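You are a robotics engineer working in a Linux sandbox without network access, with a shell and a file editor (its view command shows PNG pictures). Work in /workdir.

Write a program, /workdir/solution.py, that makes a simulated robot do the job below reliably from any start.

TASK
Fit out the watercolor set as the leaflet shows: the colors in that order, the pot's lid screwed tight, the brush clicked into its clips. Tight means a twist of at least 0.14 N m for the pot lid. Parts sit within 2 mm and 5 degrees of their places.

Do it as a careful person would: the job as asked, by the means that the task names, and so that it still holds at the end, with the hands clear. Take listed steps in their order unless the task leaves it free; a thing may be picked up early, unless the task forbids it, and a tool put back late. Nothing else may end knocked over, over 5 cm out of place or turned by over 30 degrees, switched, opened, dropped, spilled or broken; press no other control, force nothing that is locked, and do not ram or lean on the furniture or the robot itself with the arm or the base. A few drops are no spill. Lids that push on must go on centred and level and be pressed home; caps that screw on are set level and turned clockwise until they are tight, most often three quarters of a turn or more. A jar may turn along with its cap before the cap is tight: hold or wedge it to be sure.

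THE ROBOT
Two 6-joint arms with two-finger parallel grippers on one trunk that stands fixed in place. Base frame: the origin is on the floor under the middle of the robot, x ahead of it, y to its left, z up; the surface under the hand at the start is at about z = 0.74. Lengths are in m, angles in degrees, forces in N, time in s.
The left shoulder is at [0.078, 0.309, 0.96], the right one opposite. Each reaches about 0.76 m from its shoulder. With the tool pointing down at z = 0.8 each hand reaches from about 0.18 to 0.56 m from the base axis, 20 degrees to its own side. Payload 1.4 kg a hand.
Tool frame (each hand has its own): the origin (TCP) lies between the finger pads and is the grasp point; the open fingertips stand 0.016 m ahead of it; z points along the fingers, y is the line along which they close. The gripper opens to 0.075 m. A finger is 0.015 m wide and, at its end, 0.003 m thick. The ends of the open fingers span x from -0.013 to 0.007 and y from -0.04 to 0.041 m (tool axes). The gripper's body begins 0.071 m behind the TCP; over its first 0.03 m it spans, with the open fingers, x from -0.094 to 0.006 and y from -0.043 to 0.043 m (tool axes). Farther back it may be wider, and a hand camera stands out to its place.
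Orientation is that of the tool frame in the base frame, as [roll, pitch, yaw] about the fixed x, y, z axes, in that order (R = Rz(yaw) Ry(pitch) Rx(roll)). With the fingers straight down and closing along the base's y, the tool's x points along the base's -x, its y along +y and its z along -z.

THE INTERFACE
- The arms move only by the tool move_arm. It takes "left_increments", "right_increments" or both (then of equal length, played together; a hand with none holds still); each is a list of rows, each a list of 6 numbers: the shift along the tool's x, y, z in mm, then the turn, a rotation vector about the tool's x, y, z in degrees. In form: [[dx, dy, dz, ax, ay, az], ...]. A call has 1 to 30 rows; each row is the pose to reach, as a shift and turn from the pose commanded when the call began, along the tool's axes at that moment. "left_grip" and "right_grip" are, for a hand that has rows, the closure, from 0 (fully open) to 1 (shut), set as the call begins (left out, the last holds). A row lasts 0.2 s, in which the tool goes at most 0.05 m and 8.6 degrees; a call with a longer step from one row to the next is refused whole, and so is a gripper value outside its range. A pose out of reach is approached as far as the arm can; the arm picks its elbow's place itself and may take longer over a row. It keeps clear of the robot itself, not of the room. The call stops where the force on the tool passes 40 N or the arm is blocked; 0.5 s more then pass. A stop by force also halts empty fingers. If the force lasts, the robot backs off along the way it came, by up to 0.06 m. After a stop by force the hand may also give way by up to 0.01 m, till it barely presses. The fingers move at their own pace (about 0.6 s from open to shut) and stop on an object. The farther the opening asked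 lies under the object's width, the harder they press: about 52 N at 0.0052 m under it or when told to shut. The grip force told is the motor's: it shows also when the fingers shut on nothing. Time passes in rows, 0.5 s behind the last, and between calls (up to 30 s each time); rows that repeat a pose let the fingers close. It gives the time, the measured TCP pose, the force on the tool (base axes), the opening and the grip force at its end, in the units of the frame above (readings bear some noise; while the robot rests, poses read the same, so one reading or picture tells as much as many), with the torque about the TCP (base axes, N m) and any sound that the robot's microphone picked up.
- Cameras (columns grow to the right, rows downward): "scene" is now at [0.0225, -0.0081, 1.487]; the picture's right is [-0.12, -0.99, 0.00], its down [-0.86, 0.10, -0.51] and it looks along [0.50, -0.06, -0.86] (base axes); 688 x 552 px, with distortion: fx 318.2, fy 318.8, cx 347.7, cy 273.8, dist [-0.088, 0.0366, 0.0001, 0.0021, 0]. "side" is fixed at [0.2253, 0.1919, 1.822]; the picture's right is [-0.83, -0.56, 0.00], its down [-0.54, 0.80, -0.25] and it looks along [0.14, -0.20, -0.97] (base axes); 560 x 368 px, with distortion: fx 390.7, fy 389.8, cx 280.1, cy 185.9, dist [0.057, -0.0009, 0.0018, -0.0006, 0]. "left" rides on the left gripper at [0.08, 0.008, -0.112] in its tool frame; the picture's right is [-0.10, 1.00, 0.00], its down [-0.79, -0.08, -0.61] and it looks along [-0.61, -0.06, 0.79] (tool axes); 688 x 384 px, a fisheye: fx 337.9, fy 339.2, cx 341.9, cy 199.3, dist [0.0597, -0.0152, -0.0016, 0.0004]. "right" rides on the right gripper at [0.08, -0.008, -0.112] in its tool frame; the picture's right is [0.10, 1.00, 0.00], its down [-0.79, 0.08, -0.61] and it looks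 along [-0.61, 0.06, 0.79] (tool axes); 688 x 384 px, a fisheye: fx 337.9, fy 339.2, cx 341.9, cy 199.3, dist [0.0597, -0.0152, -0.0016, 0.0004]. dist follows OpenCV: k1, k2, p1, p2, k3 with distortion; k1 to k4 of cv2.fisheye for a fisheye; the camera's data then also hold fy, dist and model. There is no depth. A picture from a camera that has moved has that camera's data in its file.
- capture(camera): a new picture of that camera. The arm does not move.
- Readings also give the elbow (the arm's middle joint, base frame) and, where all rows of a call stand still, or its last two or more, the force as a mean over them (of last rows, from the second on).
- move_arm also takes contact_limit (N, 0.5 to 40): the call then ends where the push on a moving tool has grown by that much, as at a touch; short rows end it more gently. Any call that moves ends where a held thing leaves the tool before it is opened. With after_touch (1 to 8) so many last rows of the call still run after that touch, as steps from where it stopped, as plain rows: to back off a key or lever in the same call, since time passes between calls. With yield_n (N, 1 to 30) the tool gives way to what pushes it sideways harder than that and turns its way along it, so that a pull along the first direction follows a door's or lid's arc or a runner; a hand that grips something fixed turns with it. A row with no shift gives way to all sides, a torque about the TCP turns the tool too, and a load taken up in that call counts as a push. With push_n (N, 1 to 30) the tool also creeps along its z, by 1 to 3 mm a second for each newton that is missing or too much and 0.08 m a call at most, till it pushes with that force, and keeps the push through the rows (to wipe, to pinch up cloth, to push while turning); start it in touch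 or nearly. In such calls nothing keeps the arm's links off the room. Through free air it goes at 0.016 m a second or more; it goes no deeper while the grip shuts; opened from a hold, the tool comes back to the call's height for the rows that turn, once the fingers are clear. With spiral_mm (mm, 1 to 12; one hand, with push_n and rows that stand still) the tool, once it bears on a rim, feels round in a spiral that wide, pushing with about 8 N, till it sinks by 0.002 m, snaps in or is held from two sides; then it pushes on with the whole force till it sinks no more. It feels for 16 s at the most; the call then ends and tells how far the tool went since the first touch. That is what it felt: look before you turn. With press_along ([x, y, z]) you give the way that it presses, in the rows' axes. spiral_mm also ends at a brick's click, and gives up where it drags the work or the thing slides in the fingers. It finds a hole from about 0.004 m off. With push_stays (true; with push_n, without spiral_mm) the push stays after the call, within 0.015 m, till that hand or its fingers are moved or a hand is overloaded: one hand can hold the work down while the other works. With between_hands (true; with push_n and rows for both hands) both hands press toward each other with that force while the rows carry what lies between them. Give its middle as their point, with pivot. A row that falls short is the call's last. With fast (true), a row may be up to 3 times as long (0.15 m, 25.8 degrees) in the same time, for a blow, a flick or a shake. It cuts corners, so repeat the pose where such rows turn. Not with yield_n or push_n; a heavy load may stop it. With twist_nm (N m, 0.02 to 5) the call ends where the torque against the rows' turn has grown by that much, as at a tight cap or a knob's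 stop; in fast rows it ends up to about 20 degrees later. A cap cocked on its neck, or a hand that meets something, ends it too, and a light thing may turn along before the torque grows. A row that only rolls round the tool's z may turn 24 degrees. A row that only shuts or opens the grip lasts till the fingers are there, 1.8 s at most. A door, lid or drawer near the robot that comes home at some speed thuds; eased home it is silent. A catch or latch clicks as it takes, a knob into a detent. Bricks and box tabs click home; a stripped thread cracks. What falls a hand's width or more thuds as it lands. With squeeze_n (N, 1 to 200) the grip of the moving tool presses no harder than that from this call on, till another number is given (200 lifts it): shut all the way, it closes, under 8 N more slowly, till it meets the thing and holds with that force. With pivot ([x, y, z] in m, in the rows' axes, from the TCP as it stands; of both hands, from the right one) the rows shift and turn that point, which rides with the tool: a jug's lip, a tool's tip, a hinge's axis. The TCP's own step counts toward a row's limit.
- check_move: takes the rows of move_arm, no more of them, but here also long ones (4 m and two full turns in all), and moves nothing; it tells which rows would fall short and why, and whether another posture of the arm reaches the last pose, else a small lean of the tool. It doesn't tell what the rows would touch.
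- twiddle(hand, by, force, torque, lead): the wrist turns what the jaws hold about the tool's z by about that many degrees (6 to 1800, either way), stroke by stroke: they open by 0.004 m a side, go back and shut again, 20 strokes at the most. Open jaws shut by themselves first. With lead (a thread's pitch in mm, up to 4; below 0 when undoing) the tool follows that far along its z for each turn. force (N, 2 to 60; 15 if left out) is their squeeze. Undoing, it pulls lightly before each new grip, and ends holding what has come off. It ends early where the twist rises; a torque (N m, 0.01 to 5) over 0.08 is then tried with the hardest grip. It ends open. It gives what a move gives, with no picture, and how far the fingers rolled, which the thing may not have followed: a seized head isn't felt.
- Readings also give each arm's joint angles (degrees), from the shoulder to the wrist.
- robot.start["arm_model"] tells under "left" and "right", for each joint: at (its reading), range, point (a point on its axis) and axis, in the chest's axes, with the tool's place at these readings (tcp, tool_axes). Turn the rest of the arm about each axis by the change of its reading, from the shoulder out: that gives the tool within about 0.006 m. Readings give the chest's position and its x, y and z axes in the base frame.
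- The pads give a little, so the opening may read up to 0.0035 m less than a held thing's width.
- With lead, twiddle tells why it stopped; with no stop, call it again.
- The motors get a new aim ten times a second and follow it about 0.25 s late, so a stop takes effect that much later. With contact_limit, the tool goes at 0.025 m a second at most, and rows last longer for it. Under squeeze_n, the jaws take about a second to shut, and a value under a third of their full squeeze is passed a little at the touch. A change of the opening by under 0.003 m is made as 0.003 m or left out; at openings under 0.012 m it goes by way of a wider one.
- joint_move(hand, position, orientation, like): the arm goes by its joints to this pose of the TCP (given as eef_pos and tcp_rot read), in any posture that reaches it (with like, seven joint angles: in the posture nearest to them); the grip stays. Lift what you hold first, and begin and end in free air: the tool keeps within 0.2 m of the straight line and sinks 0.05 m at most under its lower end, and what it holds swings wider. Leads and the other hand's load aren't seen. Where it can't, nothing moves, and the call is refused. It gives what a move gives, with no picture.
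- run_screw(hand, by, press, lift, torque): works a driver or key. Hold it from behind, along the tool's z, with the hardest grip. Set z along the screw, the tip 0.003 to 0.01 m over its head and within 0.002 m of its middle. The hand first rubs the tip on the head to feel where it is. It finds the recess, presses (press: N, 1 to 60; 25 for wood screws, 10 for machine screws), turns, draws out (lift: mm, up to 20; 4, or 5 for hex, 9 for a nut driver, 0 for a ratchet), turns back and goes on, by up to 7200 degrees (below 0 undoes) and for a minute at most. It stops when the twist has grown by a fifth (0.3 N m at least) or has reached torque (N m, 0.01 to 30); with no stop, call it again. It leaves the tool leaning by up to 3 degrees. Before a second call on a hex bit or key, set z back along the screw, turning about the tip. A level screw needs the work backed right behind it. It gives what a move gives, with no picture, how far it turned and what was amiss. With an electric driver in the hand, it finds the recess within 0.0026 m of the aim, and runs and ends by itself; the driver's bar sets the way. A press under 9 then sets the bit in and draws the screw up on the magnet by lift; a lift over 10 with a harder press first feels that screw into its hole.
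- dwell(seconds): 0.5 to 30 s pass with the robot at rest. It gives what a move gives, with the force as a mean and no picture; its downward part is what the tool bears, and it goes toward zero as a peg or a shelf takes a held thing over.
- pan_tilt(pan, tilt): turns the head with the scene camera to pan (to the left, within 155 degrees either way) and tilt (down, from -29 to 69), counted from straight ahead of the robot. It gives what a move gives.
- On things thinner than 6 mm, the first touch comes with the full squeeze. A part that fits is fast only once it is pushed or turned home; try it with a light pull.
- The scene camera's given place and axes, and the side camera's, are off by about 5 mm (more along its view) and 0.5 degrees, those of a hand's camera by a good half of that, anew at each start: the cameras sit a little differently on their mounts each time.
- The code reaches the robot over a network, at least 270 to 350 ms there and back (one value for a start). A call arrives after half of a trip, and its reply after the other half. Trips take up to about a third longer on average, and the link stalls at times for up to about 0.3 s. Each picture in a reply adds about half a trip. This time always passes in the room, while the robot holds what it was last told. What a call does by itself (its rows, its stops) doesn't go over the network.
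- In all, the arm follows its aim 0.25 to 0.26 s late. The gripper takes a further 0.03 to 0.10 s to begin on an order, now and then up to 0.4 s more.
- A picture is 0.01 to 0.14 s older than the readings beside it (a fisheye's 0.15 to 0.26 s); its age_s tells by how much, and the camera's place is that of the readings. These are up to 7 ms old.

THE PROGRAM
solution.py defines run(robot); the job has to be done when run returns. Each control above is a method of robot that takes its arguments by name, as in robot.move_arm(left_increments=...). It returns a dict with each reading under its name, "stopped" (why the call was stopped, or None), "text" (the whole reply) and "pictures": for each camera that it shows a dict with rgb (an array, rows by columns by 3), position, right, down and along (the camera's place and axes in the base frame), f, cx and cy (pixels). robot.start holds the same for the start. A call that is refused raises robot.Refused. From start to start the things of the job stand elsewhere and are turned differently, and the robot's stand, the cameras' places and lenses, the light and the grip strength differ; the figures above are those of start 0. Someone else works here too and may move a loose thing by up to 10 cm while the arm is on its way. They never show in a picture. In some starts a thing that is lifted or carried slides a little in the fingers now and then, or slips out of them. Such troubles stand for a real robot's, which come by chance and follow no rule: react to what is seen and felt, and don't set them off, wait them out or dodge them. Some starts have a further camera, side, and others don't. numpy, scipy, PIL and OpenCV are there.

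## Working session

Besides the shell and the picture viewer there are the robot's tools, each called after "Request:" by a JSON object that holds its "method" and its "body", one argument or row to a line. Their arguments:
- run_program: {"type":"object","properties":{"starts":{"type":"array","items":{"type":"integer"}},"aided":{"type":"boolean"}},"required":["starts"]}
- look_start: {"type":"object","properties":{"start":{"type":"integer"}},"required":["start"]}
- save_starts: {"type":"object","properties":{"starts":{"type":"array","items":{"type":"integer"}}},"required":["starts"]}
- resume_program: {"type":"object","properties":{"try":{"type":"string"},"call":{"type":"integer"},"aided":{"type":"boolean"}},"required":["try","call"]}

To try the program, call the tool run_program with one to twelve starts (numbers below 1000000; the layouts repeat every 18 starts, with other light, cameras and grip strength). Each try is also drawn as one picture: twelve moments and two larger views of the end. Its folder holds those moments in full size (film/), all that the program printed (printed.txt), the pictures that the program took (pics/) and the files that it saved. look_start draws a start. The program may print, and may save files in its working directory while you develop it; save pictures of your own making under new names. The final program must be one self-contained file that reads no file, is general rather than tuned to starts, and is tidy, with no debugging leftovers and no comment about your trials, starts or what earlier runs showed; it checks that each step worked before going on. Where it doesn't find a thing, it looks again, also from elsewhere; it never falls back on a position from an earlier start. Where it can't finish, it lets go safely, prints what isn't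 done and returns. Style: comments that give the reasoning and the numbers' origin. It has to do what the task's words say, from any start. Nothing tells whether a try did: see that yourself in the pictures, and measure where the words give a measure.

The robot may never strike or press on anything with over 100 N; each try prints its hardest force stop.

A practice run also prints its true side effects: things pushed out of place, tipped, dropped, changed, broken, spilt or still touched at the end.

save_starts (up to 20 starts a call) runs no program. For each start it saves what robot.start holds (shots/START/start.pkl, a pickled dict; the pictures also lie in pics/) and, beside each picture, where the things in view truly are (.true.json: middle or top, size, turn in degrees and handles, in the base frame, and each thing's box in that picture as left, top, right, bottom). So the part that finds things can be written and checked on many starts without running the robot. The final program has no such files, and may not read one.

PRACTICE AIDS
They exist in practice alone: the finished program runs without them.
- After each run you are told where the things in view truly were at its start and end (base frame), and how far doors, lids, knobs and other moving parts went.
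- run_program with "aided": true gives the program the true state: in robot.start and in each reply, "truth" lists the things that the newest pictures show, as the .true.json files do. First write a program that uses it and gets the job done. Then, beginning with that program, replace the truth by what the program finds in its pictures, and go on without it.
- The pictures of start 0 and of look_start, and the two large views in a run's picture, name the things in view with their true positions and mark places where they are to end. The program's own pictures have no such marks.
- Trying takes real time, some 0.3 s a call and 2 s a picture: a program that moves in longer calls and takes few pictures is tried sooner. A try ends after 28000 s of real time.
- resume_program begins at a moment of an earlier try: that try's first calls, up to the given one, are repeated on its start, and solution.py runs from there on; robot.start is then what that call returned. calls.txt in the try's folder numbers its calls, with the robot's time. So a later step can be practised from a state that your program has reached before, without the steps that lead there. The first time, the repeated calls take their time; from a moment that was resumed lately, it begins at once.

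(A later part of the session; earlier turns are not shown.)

View /workdir/tmp/a.png

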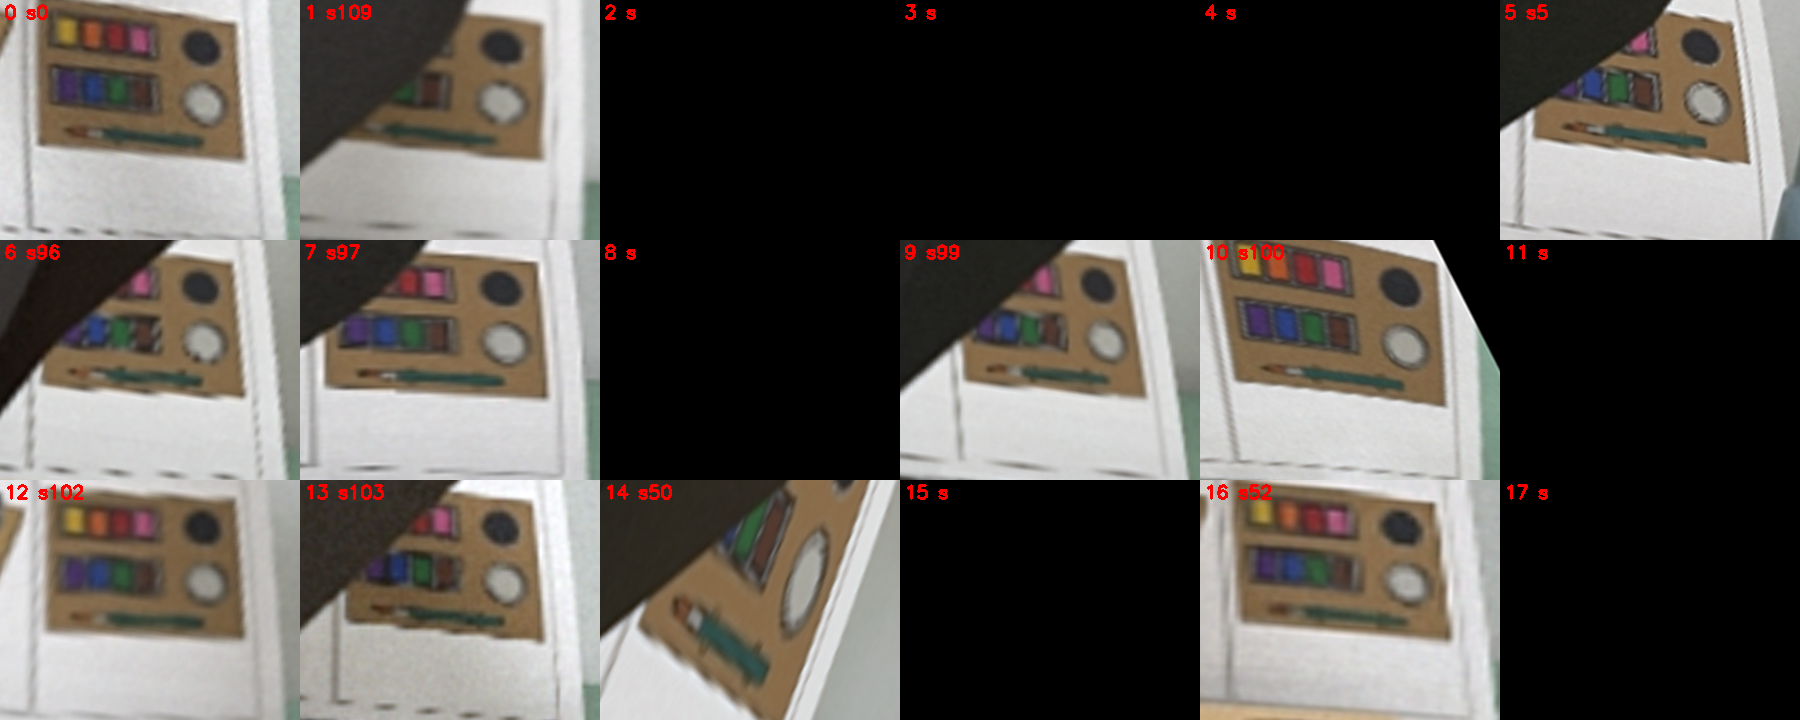

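```bash
cd /workdir && cat src/p2_shape.py src/p3b_grasps.py
```

```text
# ----------------------------------------------------------------------------
# Shapes: the edges that a camera sees, and the solids that hide and obstruct
# ----------------------------------------------------------------------------

class Solid:
    """The convex hull of some corners."""

    def __init__(self, corners):
        self.corners = np.asarray(corners, float)
        hull = ConvexHull(self.corners)
        self.planes = np.unique(hull.equations.round(6), axis=0)
        ends = self.corners[hull.simplices]
        steps = np.linspace(0, 1, 4)[:, None, None, None]
        self.outline = (ends + steps * (np.roll(ends, 1, 1) - ends)).reshape(-1, 3)

    def distance(self, points):
        """How far points lie outside the solid's farthest face; below 0 within it."""
        return (points @ self.planes[:, :3].T + self.planes[:, 3]).max(-1)

    def hides(self, eye, points, margin):
        """Does the line of sight pass through the solid, grown by margin, before it gets to the point?"""
        at_eye = eye @ self.planes[:, :3].T + self.planes[:, 3] - margin
        at_point = points @ self.planes[:, :3].T + self.planes[:, 3] - margin
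        fall = at_eye - at_point
        crossing = at_eye / np.where(np.abs(fall) < 1e-9, 1e-9, fall)
        enter = np.where(fall > -1e-9, crossing, 0).max(-1)
        leave = np.where(fall <= -1e-9, crossing, 1).min(-1)
        return enter < leave


def box(x, y, z):
    """A box from three ranges in mm."""
    return Solid(np.array([(a, b, c) for a in x for b in y for c in z]) * MM)


def drum(*rings):
    """A round solid about z from (radius, z) pairs in mm."""
    a = np.arange(16) * np.pi / 8
    return Solid(np.vstack([np.c_[r * np.cos(a), r * np.sin(a), 0 * a + z] for r, z in rings]) * MM)


class Shape:
    """A thing's model. Edges are sampled as points, each with its direction and its two faces."""

    OPEN = (0, 0, 0, 1, 1, 0)

    def __init__(self, *solids):
        self.solids = list(solids)
        self.screens = []           # solids that hide some of the thing's own edges
        self.samples = []
        self.cones = []
        self.guests = 0             # how many of the last edge points are those of things that lie on it

    def edge(self, points, along, wings, normals, kind, window=OPEN):
        """wings reach from the edge across each face. kind is 1 for a ridge, -1 for a groove and 0 for
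        a soft bend, seen only in outline. An edge in a hollow is seen through window: its middle,
        half sizes and whether it is round."""
        columns = [points, along, *wings, *normals, [kind], window]
        self.samples.append(np.hstack([np.broadcast_to(c, (len(points), np.shape(c)[-1])) for c in columns]))

    def sweep(self, profile, kinds, half=None, centre=(0, 0), step=2.5):
        """Carries a profile of (outward, z) pairs round an axis, or round a rectangle of the given half
        sizes (all mm). The profile runs up the outside, inward over the top and down into any hollow.
        kinds has a sign for each of its bends: ^ ridge, v groove or change of colour, ~ soft, . unseen."""
        profile, centre = np.array(profile, float), np.r_[centre, 0.0]
        runs = unit(np.diff(profile, axis=0))
        for i, kind in enumerate(kinds, 1):
            if kind == ".":
                continue
            r, z = profile[i]
            base, out = self.ring(r, half, step)
            window = self.OPEN
            rim = np.flatnonzero(profile[:i, 1] == profile[:i, 1].max())[-1]
            if z < profile[rim, 1] - 0.5:
                size = profile[rim, 0] + np.array(half or (0, 0))
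                window = np.r_[np.r_[centre + UP * profile[rim, 1], size] * MM, half is None]
            wings = [(out * dr + UP * dz) * MM for dr, dz in profile[[i - 1, i + 1]] - profile[i]]
            normals = [out * dz - UP * dr for dr, dz in runs[i - 1:i + 1]]
            self.edge((centre + base + UP * z) * MM, np.cross(UP, out), wings, normals, "v~^".index(kind) - 1, window)
        for (r0, z0), (r1, z1) in zip(profile, profile[1:]):
            if z1 - z0 < 4:
                continue
            share = (np.arange(int((z1 - z0) / step) + 1) + 0.5) / (int((z1 - z0) / step) + 1)
            r, z = r0 + share * (r1 - r0), z0 + share * (z1 - z0)
            if half is None:
                for side in (-1, 1):
                    self.cones += [(a * MM, b * MM, (r1 - r0) / (z1 - z0), side) for a, b in zip(r, z)]
                continue
            for sx, sy in ((1, 1), (1, -1), (-1, 1), (-1, -1)):
                self.edge((centre + np.c_[sx * (half[0] + r), sy * (half[1] + r), z]) * MM, UP,
                          [(0, -2 * sy * half[1] * MM, 0), (-2 * sx * half[0] * MM, 0, 0)],
                          [(sx, 0, 0), (0, sy, 0)], 1)
        return self

    @staticmethod
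    def ring(r, half, step):
        """Points round a circle or a rectangle, and the outward direction at each."""
        if half is None:
            a = np.linspace(0, 2 * np.pi, max(8, int(2 * np.pi * r / step)), endpoint=False)
            out = np.c_[np.cos(a), np.sin(a), 0 * a]
            return out * r, out
        points, outs = [], []
        for axis, sign in ((0, 1), (1, 1), (0, -1), (1, -1)):
            out, reach = np.eye(3)[axis] * sign, half[1 - axis] + r - 1.5
            places = np.linspace(-reach, reach, int(2 * reach / step) + 1)
            points.append(out * (half[axis] + r) + places[:, None] * np.cross(UP, out))
            outs.append(np.tile(out, (len(places), 1)))
        return np.vstack(points), np.vstack(outs)

    def bearing(self, things):
        """The shape with the uppermost edges of other shapes, at their poses, added to its own."""
        whole = Shape(*self.solids)
        whole.screens, whole.samples = self.screens, list(self.samples)
        for T, shape in things:
            top = shape.table[shape.table[:, 2] > shape.table[:, 2].max() - 0.1 * MM][::2]
            turned = (top[:, :18].reshape(-1, 6, 3) @ T[:3, :3].T).reshape(-1, 18)
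            turned[:, :3] += T[:3, 3]
            whole.samples.append(np.hstack([turned, top[:, 18:]]))
            whole.guests += len(top)
        return whole

    @cached_property
    def table(self):
        return np.vstack(self.samples)

    def edges(self, eye, stride=1):
        """The edge points, their directions and whether each shows from the eye (or from each of many)."""
        table = self.table[::stride]
        points, along, kind, window = table[:, 0:3], table[:, 3:6], table[:, 18], table[:, 19:]
        sight = eye[..., None, :] - points
        first, second = ((sight * table[:, k:k + 3]).sum(-1) > 0 for k in (12, 15))
        shown = np.where(kind > 0, first | second, np.where(kind < 0, first & second, first != second))
        rise = (window[:, 2] - points[:, 2]) / np.maximum(sight[..., 2], 1e-6)
        through = np.abs(points[:, :2] + rise[..., None] * sight[..., :2] - window[:, :2]) / window[:, 3:5]
        shown &= (window[:, 2] == 0) | (np.where(window[:, 5] > 0, np.hypot(*np.moveaxis(through, -1, 0)),
                                                 through.max(-1)) < 0.96)
        points, along = np.broadcast_to(points, sight.shape), np.broadcast_to(along, sight.shape)
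        if self.cones:
            # A cone's outline lies where the line of sight grazes it.
            r, z, slope, side = np.array(self.cones)[::stride].T
            x, y, height = (eye[..., k, None] for k in range(3))
            cosine = (r + slope * (height - z)) / (np.hypot(x, y) + 1e-9)
            a = np.arctan2(y, x) + side * np.arccos(np.clip(cosine, -1, 1))
            points = np.concatenate([points, np.stack([r * np.cos(a), r * np.sin(a), z + 0 * a], -1)], -2)
            along = np.concatenate([along, unit(np.stack([slope * np.cos(a), slope * np.sin(a), 1 + 0 * a], -1))], -2)
            shown = np.concatenate([shown, np.abs(cosine) < 0.8], -1)
        return points, along, shown


# ----------------------------------------------------------------------------
# Fitting shapes to pictures
# ----------------------------------------------------------------------------

def edge_pixels(picture, T, points, along):
    """The pixels of edge points of a thing at T (camera's frame), and the edge's normal at each."""
    pixels = picture.pixels(apply(T, points))
    way = unit(picture.pixels(apply(T, points + 0.1 * MM * along)) - pixels)
    return pixels, np.stack([-way[..., 1], way[..., 0]], -1)


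def likeness(shape, poses, picture, blur=1.0, stride=2):
    """For each of many poses, how well the picture's edges run along the shape's (-1 to 1)."""
    grain = cv2.GaussianBlur(picture.grain, (0, 0), blur) * picture.open_view[..., None]
    scores = []
    for batch in np.array_split(inv(picture.T) @ poses, len(poses) // 500 + 1):
        points, along, shown = shape.edges(inv(batch)[:, :3, 3], stride)
        pixels, normal = edge_pixels(picture, batch, points, along)
        found = sample(grain, pixels) * picture.shows(pixels)[..., None]
        match = found[..., 0] * (2 * normal[..., 0] ** 2 - 1) + found[..., 1] * 2 * normal[..., 0] * normal[..., 1]
        scores.append((match * shown).sum(-1) / (shown.sum(-1) + 1))
    return np.concatenate(scores)


def find_edges(shape, T, picture, radius, screens):
    """Looks across each visible edge of a thing at T for the picture's edge, within radius pixels.
    Returns the edge points, the pixels found, the normals there, the contrasts and the weights."""
    seen = inv(picture.T) @ T
    eye = inv(seen)[:3, 3]
    points, along, shown = shape.edges(eye)
    pixels, normal = edge_pixels(picture, seen, points, along)
    shown = shown & picture.shows(pixels)

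    # An edge beside a face that shows only 1 to 3 pixels wide blurs into its neighbour.
    weight = np.ones(len(points))
    table, count = shape.table, len(shape.table)
    for wing, face in ((6, 12), (9, 15)):
        across = picture.pixels(apply(seen, table[:, :3] + table[:, wing:wing + 3])) - pixels[:count]
        width = np.abs((across * normal[:count]).sum(-1))
        facing = ((eye - table[:, :3]) * table[:, face:face + 3]).sum(-1) > 0
        weight[:count][facing & (width > 0.8) & (width < 2.8) & (table[:, 18] != 0)] = 0.25

    # The places of things that lie on the shape are known less well, and they aren't to hide their own edges.
    guest = np.arange(len(points)) >= len(points) - shape.guests
    weight[guest] *= 0.5
    probes = points + guest[:, None] * 2 * MM * UP

    others = [(inv(seen) @ where, solid) for where, solid in picture.robot]
    others += [(inv(T) @ where, solid) for where, solid in screens] + [(np.eye(4), s) for s in shape.screens]
    for where, solid in others:
        back = inv(where)
        shown[shown] = ~solid.hides(apply(back, eye), apply(back, probes[shown]), 0.8 * MM)
    points, pixels, normal, weight = points[shown], pixels[shown], normal[shown], weight[shown]
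    if not len(points):
        return points, pixels, normal, weight, weight

    steps = np.arange(-radius - 1, radius + 1.1, 0.5)
    beside = np.array([-1.5, 0, 1.5])[:, None, None, None] * (normal[:, None, ::-1] * [1, -1])
    profile = sample(picture.smooth, pixels[:, None] + steps[:, None] * normal[:, None] + beside,
                     cv2.INTER_CUBIC).mean(0)
    contrast = np.linalg.norm(profile[:, :-2] - profile[:, 2:], axis=-1) / (profile.mean((1, 2))[:, None] + 10)
    steps = steps[1:-1]
    peak = np.pad((contrast[:, 1:-1] >= contrast[:, :-2]) & (contrast[:, 1:-1] > contrast[:, 2:]), ((0, 0), (1, 1)))
    best = np.clip((peak * np.sqrt(contrast) * np.exp(-0.5 * (steps / (0.7 * radius)) ** 2)).argmax(1), 1, len(steps) - 2)
    rows = np.arange(len(best))
    before, top, after = (contrast[rows, best + k] for k in (-1, 0, 1))
    offset = steps[best] + np.clip(0.25 * (before - after) / np.minimum(before - 2 * top + after, -1e-9), -0.5, 0.5)
    return points, pixels + offset[:, None] * normal, normal, top * peak[rows, best], weight


STEADY = sigmas(0.01, 0.01)


class Fit:
    """Fits a shape's pose to its edges in several pictures.

    prior is a pose and its information matrix (for twists in the thing's frame). Each picture's
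    camera may be off by wobble; the pose that results is the one that suits the last picture.
    support is the share of visible edge points that have an edge within a pixel, seen their number."""

    def __init__(self, shape, T, pictures, prior, radii=(5, 3, 2, 2), screens=(), wobble=sigmas(0.7, 0.15)):
        count = len(pictures)
        slack = np.zeros((count, 6))
        for radius in radii:
            found = [find_edges(shape, T @ from_twist(s), p, radius, screens) for p, s in zip(pictures, slack)]
            for _ in range(3):
                A = np.diag(np.r_[np.zeros(6), np.tile(wobble ** -2.0, count)])
                A[:6, :6] = prior[1]
                b = -A @ np.r_[to_twist(inv(prior[0]) @ T), slack.ravel()]
                self.hits = []
                for i, (picture, (points, pixels, normal, contrast, weight)) in enumerate(zip(pictures, found)):
                    seen = inv(picture.T) @ T @ from_twist(slack[i])
                    nudged = apply(seen, points + 0.01 * MM * np.r_[[np.zeros(3)], np.eye(3)][:, None])
                    miss = ((picture.pixels(nudged) - pixels) * normal).sum(-1)
                    slope = (miss[1:] - miss[0]).T / (0.01 * MM)
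                    J, miss = np.c_[slope, np.cross(points, slope)], miss[0]
                    # Neighbouring points share their errors, hence the generous 0.8 pixels.
                    clear = np.clip(contrast / 0.08 - 0.3, 0, 1)
                    w = weight * clear / (1 + (miss / max(0.4, radius / 4)) ** 2) / 0.8 ** 2
                    for one in (0, 6 + 6 * i):
                        b[one:one + 6] -= J.T @ (w * miss)
                        for other in (0, 6 + 6 * i):
                            A[one:one + 6, other:other + 6] += J.T @ (w[:, None] * J)
                    self.hits.append((weight @ (clear * np.exp(-0.5 * (miss / 0.7) ** 2)), weight.sum()))
                step = np.linalg.solve(A, b)
                T, slack = T @ from_twist(step[:6]), slack + step[6:].reshape(-1, 6)
        self.T = T @ from_twist(slack[-1])
        last = np.c_[np.eye(6), np.zeros((6, 6 * count - 6)), np.eye(6)]
        self.spread = last @ inv(A) @ last.T
        good, self.seen = np.sum(self.hits, 0)
        self.support = good / (self.seen + 5)
        self.last_support = self.hits[-1][0] / (self.hits[-1][1] + 3)


def loosely(T, shift_mm=30, turn_deg=30):
    """A prior round a pose."""
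    return T, np.diag(sigmas(shift_mm, turn_deg) ** -2.0)


def grid(*axes):
    """Every combination of the values of the axes, one to a row."""
    return np.stack(np.meshgrid(*axes, indexing="ij"), -1).reshape(-1, len(axes))


class Grasp:
    """A way to hold a part: the hand's pose in the part's frame, the width between the pads, how far
    down the part they reach, how far the fingers open to each side to take it and to let go (all mm),
    and how much less it is liked than the best."""

    def __init__(self, hand, width, bite, slack, cost):
        self.hand, self.width, self.bite, self.cost = hand, width * MM, bite * MM, cost
        self.wide, self.loose = (width + 2 * np.array(slack)) * MM


def pinches(top, face, width, bite, slack=(7, 4), cost=0.0):
    """Grasps that close along the y of the frame `face` and reach bite under the point top of the part
    (mm), with the hand leaning about that y by any angle at which it clears a flat table."""
    x, z = grid(np.arange(-30, 7.1, 0.5), np.arange(-16, 15.9, 0.45)).T
    pad = np.c_[x, 0 * x, z][x >= np.interp(-z, -FINGER[:, 0], FINGER[:, 1])]
    grasps = []
    for lean in (-30, -20, -10, 0, 8, 16, 24, 30, 36, 41, 45, 49, 52):
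        R = ry(-lean) @ DOWN
        points = apply(R, pad)
        lowest = points[:, 2].min()
        middle = points[points[:, 2] < lowest + min(bite, 10), 0].mean()
        hand = shift(np.array(top) * MM) @ face @ shift(-middle * MM, 0, (-bite - lowest) * MM) @ R
        grasps.append(Grasp(hand, width, bite, slack, cost))
    return grasps


def by_flank_or_foot(height):
    """Grasps for a pot that has fallen over."""
    flanks = [pinches((19 * side, 0, height), ry(90 * side), 38, 26, cost=1) for side in (-1, 1)]
    return flanks[0] + flanks[1] + pinches((0, 0, 0), ry(180), 38, 26, cost=2)


# The bites leave the fingertips about 2 mm over the rim of the hollow that the part goes into.
# Cakes in a rack are 6 mm apart, so fingers that go between them bite less and hardly open.
CAKE_GRASPS = (pinches((0, 0, 14), rz(0), 30, 7.5) + pinches((0, 0, 14), rz(90), 19, 6.5, (7, 1), 2.5)
               + pinches((0, 0, 14), rz(90), 19, 6.5, (2, 1), 4)
               # A cake that has tipped over is taken by whichever face is on top.
               + [grasp for top, face, widths in (((9.5, 0, 7), ry(90), (30, 14)), ((-9.5, 0, 7), ry(-90), (30, 14)),
                                                  ((0, 15, 7), rz(90) @ ry(90), (19, 14)),
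                                                  ((0, -15, 7), rz(90) @ ry(-90), (19, 14)), ((0, 0, 0), ry(180), (30, 19)))
                  for width, spin in zip(widths, (0, 90)) for grasp in pinches(top, face @ rz(spin), width, 11, cost=4)])
# A rack is taken across its width, or from inside its end cells.
RACK_GRASPS = ([grasp for x in (0, -20, 20, -40, 40) for grasp in pinches((x, 0, 13), rz(0), 38, 6.5, cost=abs(x) / 15)]
               + pinches((0, 0, 13), rz(90), 53.4, 4.8, (6, 3), 3))
POT_GRASPS = pinches((0, 0, 46), rz(0), 38, 26, (9, 4)) + by_flank_or_foot(25)
LID_GRASPS = pinches((0, 0, 13), rz(0), 43, 10)
TURNING_GRASPS = pinches((0, 0, 13), rz(0), 43, 12, (9, 9))
JAR_TOP_GRASPS = pinches((0, 0, LID_DOWN + 13), rz(0), 43, 13)
JAR_GRASPS = JAR_TOP_GRASPS + by_flank_or_foot(18)
# The wrists can't bend far enough for the hands to face each other, so for tightening the lid's hand leans.
JAR_LEANING_GRASPS = [grasp for grasp in JAR_TOP_GRASPS if angle_between(grasp.hand[:3, 2], -UP) > 29]
DISH_GRASPS = pinches((0, 0, 19), rz(0), 48, 11)
# The brush is taken between its rests, which is also between the clips.
BRUSH_GRASPS = [grasp for side in (-1, 1) for grasp in pinches((5 * side, 0, 5), ry(90 * side), 10, 8.5)]
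```

```bash
cd /workdir && cat src/p4b_parts.py
```

```text
# ----------------------------------------------------------------------------
# The loose parts
# ----------------------------------------------------------------------------

# Tones over those of the table's green, as the hand cameras show them. Gloss makes a cake paler and
# shade makes it deeper, so each cake has the two ends of its range.
WARM = {"yellow": (0.34, 0.6, 0.38, 0.4, 2.3, -0.4), "orange": (0.83, 0.55, 0.0, 0.95, 1.85, -0.8),
        "red": (0.9, -0.16, 0.1, 1.9, -0.13, -0.8), "pink": (0.75, -0.42, 0.34, 1.0, -0.57, 0.13)}
COOL = {"purple": (0.5, -0.73, -0.05, 0.83, -1.22, -0.42), "blue": (0.01, -0.6, 0.03, -0.53, -1.0, -0.46),
        "green": (-0.2, 0.16, 0.0, -1.05, 0.8, -1.1), "brown": (0.48, 0.02, -0.2, 0.7, 0.4, -0.75)}
GREY, BLACK, PALE_BLUE = (0.19, -0.14, 0.0), (0.2, -0.18, -0.75), (0.01, -0.22, 0.0)
TEAL, BOARD, BEECH = (-0.5, -0.11, -0.5), (0.44, 0.13, -0.05), (0.35, 0.17, 0.28)
WHITE = (0.19, -0.14, 0.4)


def tone_match(found, tone, shade=0.7):
    """1 where the tones found are the tone asked for, or in its range, falling to 0. Strong colours
    vary more, and so do those in shadow, which darkens by about `shade`."""
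    pale, deep = np.asarray(tone)[..., :3], np.asarray(tone)[..., -3:]
    share = ((found - pale) * (deep - pale))[..., :2].sum(-1) / (((deep - pale)[..., :2] ** 2).sum(-1) + 1e-9)
    red, yellow, light = np.moveaxis(found - pale - np.clip(share, 0, 1)[..., None] * (deep - pale), -1, 0)
    spread = 0.075 ** 2 + ((pale[..., :2] - GREY[:2]) ** 2).sum(-1) / 16 + (0.08 * np.minimum(light, 0)) ** 2
    return np.exp(-0.5 * ((red ** 2 + yellow ** 2) / spread + (light / np.where(light < 0, shade, 0.45)) ** 2))


def coat(tone, r, z, half=None):
    """Spots of a tone round a wall at the height z, or over a face there if r is negative (mm)."""
    points, out = Shape.ring(r if half else abs(r), half, 7)
    normals = out if r >= 0 else 0 * out + UP * (1 if z > 0 else -1)
    return np.hstack([(points + UP * z) * MM, normals, np.resize(tone, (len(points), 6))])


def leaning(*tilts):
    return np.array([rz(way) @ rx(tilt) @ rz(-way) for tilt in tilts for way in range(0, 360, 45)])


def spun(poses, step, turn_deg=360):
    """The poses, turned about the vertical in steps."""
    return (rz(np.arange(0, turn_deg, step))[:, None] @ poses).reshape(-1, 4, 4)


FLAT, NO_POSES = np.eye(4)[None], np.zeros((0, 4, 4))


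class Part:
    """A loose thing. T is its pose, or None while it isn't known. paint lists spots with their normals
    and tones, its own colour first. lying lists the ways it may lie, each as poses and their odds."""

    def __init__(self, name, shape, paint, lying, grasps, spin_deg, squeeze=30):
        self.name, self.shape, self.paint, self.lying = name, shape, np.vstack(paint), lying
        self.grasps, self.symmetries, self.squeeze = grasps, rz(np.arange(0, 360, spin_deg)), squeeze
        self.resting = np.concatenate([poses for poses, _ in lying if np.abs(poses[0, 2, :3]).max() > 0.999])
        self.corners = np.vstack([solid.corners for solid in shape.solids])
        self.middle = (self.corners.min(0) + self.corners.max(0)) / 2
        self.radius = np.linalg.norm(self.corners - self.middle, axis=1).max()
        self.round = spin_deg < 180
        self.rivals = []            # parts that differ from it in colour alone
        self.flips = about(self.middle, rx([180])) if shape is POT else NO_POSES    # turns that keep its outline
        self.T = None
        self.last_seen = None       # where it was when it was last seen or held
        self.missed_at = []         # where it was looked for in vain
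        self.setbacks = 0           # how often handling it has gone wrong
        self.stops = 0              # how often it has been set down on the way
        self.seat = None            # its pose in the block's frame, once it is in its place

    @property
    def centre(self):
        return apply(self.T, self.middle)

    def colouring(self, poses, picture):
        """For each of many poses, how well the picture has the part's colours where they belong."""
        seen = inv(picture.T) @ poses
        points, normals, tone = self.paint[:, :3], self.paint[:, 3:6], self.paint[:, 6:]
        facing = np.clip((unit(inv(seen)[:, None, :3, 3] - points) * normals).sum(-1), 0, 1)
        pixels = picture.pixels(apply(seen, points))
        facing = facing * picture.shows(pixels) * sample(picture.open_view, pixels)
        # What lies right under the hand is in its shadow, up to seven times darker.
        shade = np.interp(np.linalg.norm(seen[:, None, :3, 3], axis=-1), (0.18, 0.25), (2.0, 0.7))
        match, own = tone_match(picture.tones_at(pixels), tone, shade), (tone == tone[0]).all(1)
        return np.sqrt(np.prod([(weight * match).sum(-1) / (weight.sum(-1) + 0.3) for weight in (facing, facing * own)], 0))

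    def fit(self, T, pictures, prior=None, **options):
        """A Fit, with its merit by edges and colours: about 0.6 and more if the part is there."""
        fit = Fit(self.shape, T, pictures, prior or loosely(T, 10, 20), **options)
        fit.merit = np.sqrt(fit.support * np.mean([self.colouring(fit.T[None], picture) for picture in pictures]))
        return fit

    def mistaken(self, T, pictures):
        """Whether the colours at a pose are rather those of another part."""
        colours = [sum(part.colouring(T[None], picture)[0] for picture in pictures) for part in [self, *self.rivals]]
        return colours[0] < max(colours)

    def score(self, poses, pictures):
        return sum(self.colouring(poses, picture) + 2 * likeness(self.shape, poses, picture, 1.5, 3) for picture in pictures)

    def refine(self, poses, pictures, **options):
        """The best fit near any of the poses. Those that score best are shaken up, less each round,
        and the best of all is fitted."""
        size = np.r_[np.maximum(np.ptp(self.corners, axis=0) / 6, 3 * MM), rad([4, 4, 4])]
        chance = np.random.default_rng(0)
        for scale in (1, 0.7, 0.45, 0.25):
            tries = np.resize(poses, (max(400, 3 * len(poses)), 4, 4))
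            shakes = from_twist(chance.normal(size=(len(tries), 6)) * size * scale)
            poses = np.concatenate([poses, tries @ about(self.middle, shakes)])
            poses = poses[np.argsort(-self.score(poses, pictures[:3]))[:25]]
        return self.fit(poses[0], pictures, radii=(5, 4, 3, 2, 2), **options)

    def search(self, spot, pictures, ground, **options):
        """The best fit of the part in any way that it may lie near a spot."""
        levels = np.unique(ground.under(spot + grid(*[(-self.radius, 0, self.radius)] * 2, [0]), 0).round(3))
        levels = levels[levels < TABLE + 0.04] if levels[0] < TABLE + 0.04 else np.array([TABLE])
        levels = np.r_[levels, TABLE + RESTS_TOP * MM] if self.shape is BRUSH else levels
        best = None
        for poses, odds in self.lying:
            if best is not None and best.merit > 0.8 * odds:
                break
            poses = poses @ shift(-self.middle)
            poses = shifts(spot * (1, 1, 0) - apply(poses, self.corners)[..., 2].min(1)[:, None] * UP) @ poses
            fit = self.refine((shifts(levels[:, None] * UP)[:, None] @ poses).reshape(-1, 4, 4), pictures, **options)
            fit.merit *= odds
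            best = fit if best is None or fit.merit > best.merit else best
        return best

    def fit_within(self, T, frame, doubt, pictures, **options):
        """A fit near T, which is in doubt by so much along and about the axes of a frame."""
        carried = adjoint(inv(frame) @ T)
        return self.fit(T, pictures, (T, carried.T @ np.diag(doubt ** -2.0) @ carried), radii=(4, 3, 2, 2), **options)

    def held_to(self, T, pictures, **options):
        """The best fit within the play that a hollow leaves round T."""
        steps = np.linspace(-1.5, 1.5, 5) * MM
        poses = (shifts(grid(steps, steps, [0]))[:, None] @ about(T[:3, 3], rz([-2, 0, 2])) @ T).reshape(-1, 4, 4)
        T = poses[self.score(poses, pictures).argmax()]
        return self.fit_within(T, shift(T[:3, 3]), sigmas((0.8, 0.8, 0.4), (0.3, 0.3, 1.5)), pictures, **options)

    def levelled(self, fit, pictures, ground, **options):
        """The fit, or one with the part flat if that is about as good: a small part's tilt shows poorly,
        and on even ground it can hardly have any."""
        flat = self.flat(fit.T)
        poses = shifts(grid(*[np.arange(-3, 3.1, 1.5) * MM] * 3)) @ flat
        T = poses[self.score(poses, pictures[:3]).argmax()]
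        level = self.fit_within(T, shift(apply(T, self.middle)), sigmas(5, (0.1, 0.1, 5)), pictures, **options)
        even = np.ptp(ground.under(apply(flat, footprint(self)), 3 * MM)) < MM
        return level if level.support > fit.support - (0.15 if even else 0.05) else fit

    def between_pads(self, hand, held, picture):
        """The fit of the part that a hand held at `held`. The pads keep it square, but it may slide and
        swing between them. One picture tells that poorly, so it counts only where it fits far better."""
        best = self.fit_within(hand @ held, hand, sigmas((1, 0.4, 1), 0.5), [picture], wobble=STEADY)
        x, z = grid(*[np.arange(-6, 6.1, 1.0) * MM] * 2).T
        for most, enough, margin in ((0, 0.72, 0.07), (12, 0.55, 0.15), (32, 0.38, 0.22)):
            swings = np.arange(-most, most + 1, 4)
            if best.support < enough:
                poses = (hand @ shifts(np.c_[x, 0 * x, z])[:, None] @ about((0, 0, 0.012), ry(swings)) @ held).reshape(-1, 4, 4)
                odds = self.score(poses, [picture]) - np.repeat(x * x + z * z, len(swings)) / (20 * MM) ** 2
                fit = self.fit_within(poses[odds.argmax()], hand, sigmas((1, 0.4, 1), (0.5, 2 if most else 0.5, 0.5)),
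                                      [picture], wobble=STEADY)
                best = fit if fit.support > best.support + margin and fit.merit > 0.9 * best.merit else best
        # Worst told is the depth: blur alone makes a part look 5 mm nearer or farther.
        before, after = apply(hand @ held, self.middle), apply(best.T, self.middle)
        sight = unit(after - picture.T[:3, 3])
        best.T = shift(0.85 * sight * ((before - after) @ sight)) @ best.T
        return best

    def spun_like(self, T, other):
        """Of the poses that look like T, the one that is spun most like the other."""
        R = inv(T) @ other
        spin = np.degrees(np.arctan2(R[1, 0] - R[0, 1], R[0, 0] + R[1, 1]))
        return T @ rz(spin if self.round else 180 * round(spin / 180))

    def flat(self, T):
        """The pose tipped onto the nearest face. A round part on its side is spun till its y is level."""
        if self.round and abs(T[2, 2]) < 0.7:
            T = T @ rz(np.degrees(np.arctan2(T[2, 1], T[2, 0])))
        k = np.abs(T[2, :3]).argmax()
        return about(apply(T, self.middle), aligning(T[:3, k] * np.sign(T[2, k]), UP)) @ T

    def squared(self, T):
        """A fitted pose without its noise: a tilt that moves no corner by more than 1.5 mm is taken out."""
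        flat = self.flat(T)
        T = self.spun_like(T, flat)
        return flat if np.abs(apply(flat, self.corners) - apply(T, self.corners))[:, 2].max() < 1.5 * MM else T

    def missed(self):
        """Notes that the part can't be had where it was thought to be."""
        self.missed_at.append(self.centre)
        self.T = self.seat = None

    def lies(self, T, ground):
        """Notes where the part is. A fit may be a few millimetres low, but the part isn't in the table."""
        T = self.squared(T)
        corners = apply(T, self.corners)
        floor = min(ground.under(corners, 0).min(), TABLE + BLOCK_FLOOR * MM)
        self.T, self.seat = raised(T, max(floor - corners[:, 2].min(), 0)), None
        self.last_seen = self.centre


POT_LYING = [(FLAT, 1), (spun(rx(90), 10), 1), (leaning(15), 1), (rx([180]), 0.8)]


def make_rack():
    return Part("rack", RACK, [coat(GREY, r, 12, (52, 18)) for r in (-2, -12)],
                [(spun(FLAT, 10, 180), 1), (spun(leaning(13), 10, 180), 1)], RACK_GRASPS, 180)


def make_cake(colour, tone):
    half = (9.2, 14.6)
    paint = [coat(tone, -3, 13.3, half), coat(tone, -7, 13.3, half), coat(tone, 0, 10.8, half),
             coat(GREY, 0, 4, half), coat(WHITE, -4, 0, half)]
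    lying = [(spun(FLAT, 12, 180), 1), (spun(leaning(17), 15, 180), 1), (spun(leaning(33), 15, 180), 1),
             (spun(ry(90), 12), 1), (spun(rx(90), 12), 0.9), (spun(rx(180), 12, 180), 0.85)]
    return Part(colour + " cake", CAKE, paint, lying, CAKE_GRASPS, 180)


def make_pot():
    paint = [coat(PALE_BLUE, r, z) for r, z in ((19, 6), (19, 18), (19, 30), (-15, 45), (-8, 45), (-12, 0))]
    return Part("pot", POT, paint, POT_LYING, POT_GRASPS, 10)


def make_lid():
    paint = [coat(BLACK, r, z) for r, z in ((21.5, 6), (-18, 12), (-8, 12), (-18, 0))]
    return Part("lid", LID, paint, [(FLAT, 1), (leaning(15), 1)], LID_GRASPS, 10, 45)


def make_jar():
    paint = [coat(BLACK, r, LID_DOWN + z) for r, z in ((21.5, 6), (-18, 12), (-8, 12))]
    paint += [coat(PALE_BLUE, r, z) for r, z in ((19, 8), (19, 18), (-12, 0))]
    return Part("closed pot", JAR, paint, POT_LYING, JAR_GRASPS, 10, 200)


def make_dish():
    paint = [coat(GREY, r, z) for r, z in ((22, 9), (-20, 16), (-8, 10))]
    return Part("dish", DISH, paint, [(FLAT, 1), (leaning(15), 1)], DISH_GRASPS, 10)


def make_brush():
    paint = [coat(TEAL, 4, z) for z in range(-45, 46, 10)] + [coat(GREY, 3, z) for z in (55, 63)]
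    return Part("brush", BRUSH, paint, [(spun(rx(90), 5), 1)], BRUSH_GRASPS, 10, 200)


def table_green(pictures):
    """The table's tones in one camera's pictures: the greenest large share of what they show."""
    spots = grid(np.arange(0.25, 0.65, 0.01), np.arange(-0.4, 0.4, 0.01), [TABLE])
    found = np.vstack([tones(sample(p.smooth, p.project(spots[p.worth(spots) > 0.3]))) for p in pictures])
    return np.median(found[found[:, 0] < np.percentile(found[:, 0], 30)], 0)


def plan_view(pictures, level):
    """The tones of the terrain's cells, from the pictures that show each best; NaN where none does."""
    spots = grid(Terrain.XS, Terrain.YS, [level])
    total, weights = np.zeros((len(spots), 3)), np.zeros(len(spots))
    for picture in pictures:
        near = np.flatnonzero(np.linalg.norm(spots - picture.T[:3, 3], axis=1) < 0.5)
        weight = picture.worth(spots[near]) ** 4
        total[near] += weight[:, None] * picture.tones_at(picture.project(spots[near]))
        weights[near] += weight
    return (total / np.where(weights > 0.15 ** 4, weights, np.nan)[:, None]).reshape(len(Terrain.XS), -1, 3)


def peaks(image, width, count):
    """The spots on the table where an image over the terrain's cells, blurred by width, is strongest."""
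    image = cv2.GaussianBlur(np.nan_to_num(image).astype(np.float32), (0, 0), width / Terrain.CELL)
    i, j = np.nonzero((image == cv2.dilate(image, np.ones((13, 13), np.uint8))) & (image > 0.03))
    best = np.argsort(-image[i, j])[:count]
    return np.c_[Terrain.XS[i[best]], Terrain.YS[j[best]], 0 * best + TABLE]


def opened(mask, size):
    """The mask without whatever is narrower than size."""
    cells = int(size / Terrain.CELL) | 1
    return cv2.morphologyEx(mask.astype(np.uint8), cv2.MORPH_OPEN, cv2.getStructuringElement(cv2.MORPH_ELLIPSE, (cells, cells)))


def table_top(plan):
    """The cells of the table's top, which is convex."""
    green = opened(tone_match(plan * (1, 1, 0.3), np.zeros(3)) > 0.7, 24 * MM)
    _, patches, stats, _ = cv2.connectedComponentsWithStats(green)
    large = np.isin(patches, 1 + np.flatnonzero(stats[1:, cv2.CC_STAT_AREA] * Terrain.CELL ** 2 > 0.005))
    return cv2.fillConvexPoly(np.zeros_like(green), cv2.convexHull(cv2.findNonZero(large.astype(np.uint8))), 1) > 0


def boards_in(plan, free):
    """The brown boards, 8 mm thick, that lie on the free cells."""
    brown = opened(free & (tone_match(plan * (1, 1, 0.3), BOARD) > 0.5), 26 * MM)
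    count, patches, stats, _ = cv2.connectedComponentsWithStats(brown)
    boards = []
    for k in 1 + np.flatnonzero(stats[1:, cv2.CC_STAT_AREA] * Terrain.CELL ** 2 > 0.012):
        (j, i), size, angle = cv2.minAreaRect(cv2.findNonZero((patches == k).astype(np.uint8)))
        T = shift(Terrain.XS[0] + i * Terrain.CELL, Terrain.YS[0] + j * Terrain.CELL, TABLE) @ rz(-angle)
        y, x = (np.array(size) + 1.5) * Terrain.CELL / MM / 2
        boards.append((T, [box((-x, x), (-y, y), (0, 8))]))
    return boards


def locate(parts, pictures, ground, free):
    """Looks on the free cells for those of the parts whose place isn't known: first where their colours
    show, then at anything unexplained, and last on top of the other parts."""
    if not pictures:
        return
    plan = np.where(free[..., None], plan_view(pictures, TABLE + 0.017), np.nan)
    # The brown cake has the boards' colour, so wood explains a cell only where there is wood.
    green, *woods = [tone_match(plan * (1, 1, 0.6), tone) for tone in (np.zeros(3), BOARD, BEECH)]
    odd = 1 - np.maximum(green, np.max(woods, 0) * (ground.grown_by(8 * MM) > TABLE + 4 * MM))
    trust = {part: 0 for part in parts if part.T is None}
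    for by_colour, on_others, doubtful in ((True, False, 0), (False, False, 0.53), (True, True, 0)):
        for part in [part for part in trust if trust[part] <= doubtful]:
            known = [other for other in parts if other.T is not None and other is not part]
            taken = Terrain()
            for other in [] if on_others else known:
                taken.add(other.T, other.shape.solids)
            signs = odd * (taken.grown_by(8 * MM) < TABLE + MM) * (tone_match(plan, part.paint[0, 6:]) if by_colour else 1)
            for spot in peaks(signs, min(part.radius / 3, 10 * MM), 5):
                worth = np.array([picture.worth(spot[None] + 0.015 * UP)[0] for picture in pictures])
                views = [pictures[i] for i in np.argsort(-worth)[:5] if worth[i] >= 0.25 * worth.max()]
                fit = part.search(spot, views, ground, wobble=sigmas(1.5, 0.3))
                fit = part.levelled(fit, views, ground, wobble=sigmas(1.5, 0.3))
                centre = apply(fit.T, part.middle)
                if fit.merit < 0.45 or part.mistaken(fit.T, views) or apply(fit.T, part.corners)[:, 2].min() < TABLE - 0.01:
                    continue
                if any(other.shape.solids[0].distance(apply(inv(other.T), centre)) < 0 for other in known):
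                    continue
                # A spot that shows poorly, or where a closer look has failed to show the part, is tried last.
                misses = sum(np.linalg.norm(centre - place) < 0.02 for place in part.missed_at)
                odds = fit.merit * min(worth.sum(), 1) ** 0.3 * 0.75 ** misses
                if odds > trust[part]:
                    trust[part] = odds
                    part.lies(fit.T, ground)
                if odds > 0.66:
                    break
            note("locate", part.name, trust[part], None if part.T is None else part.centre / MM)
```

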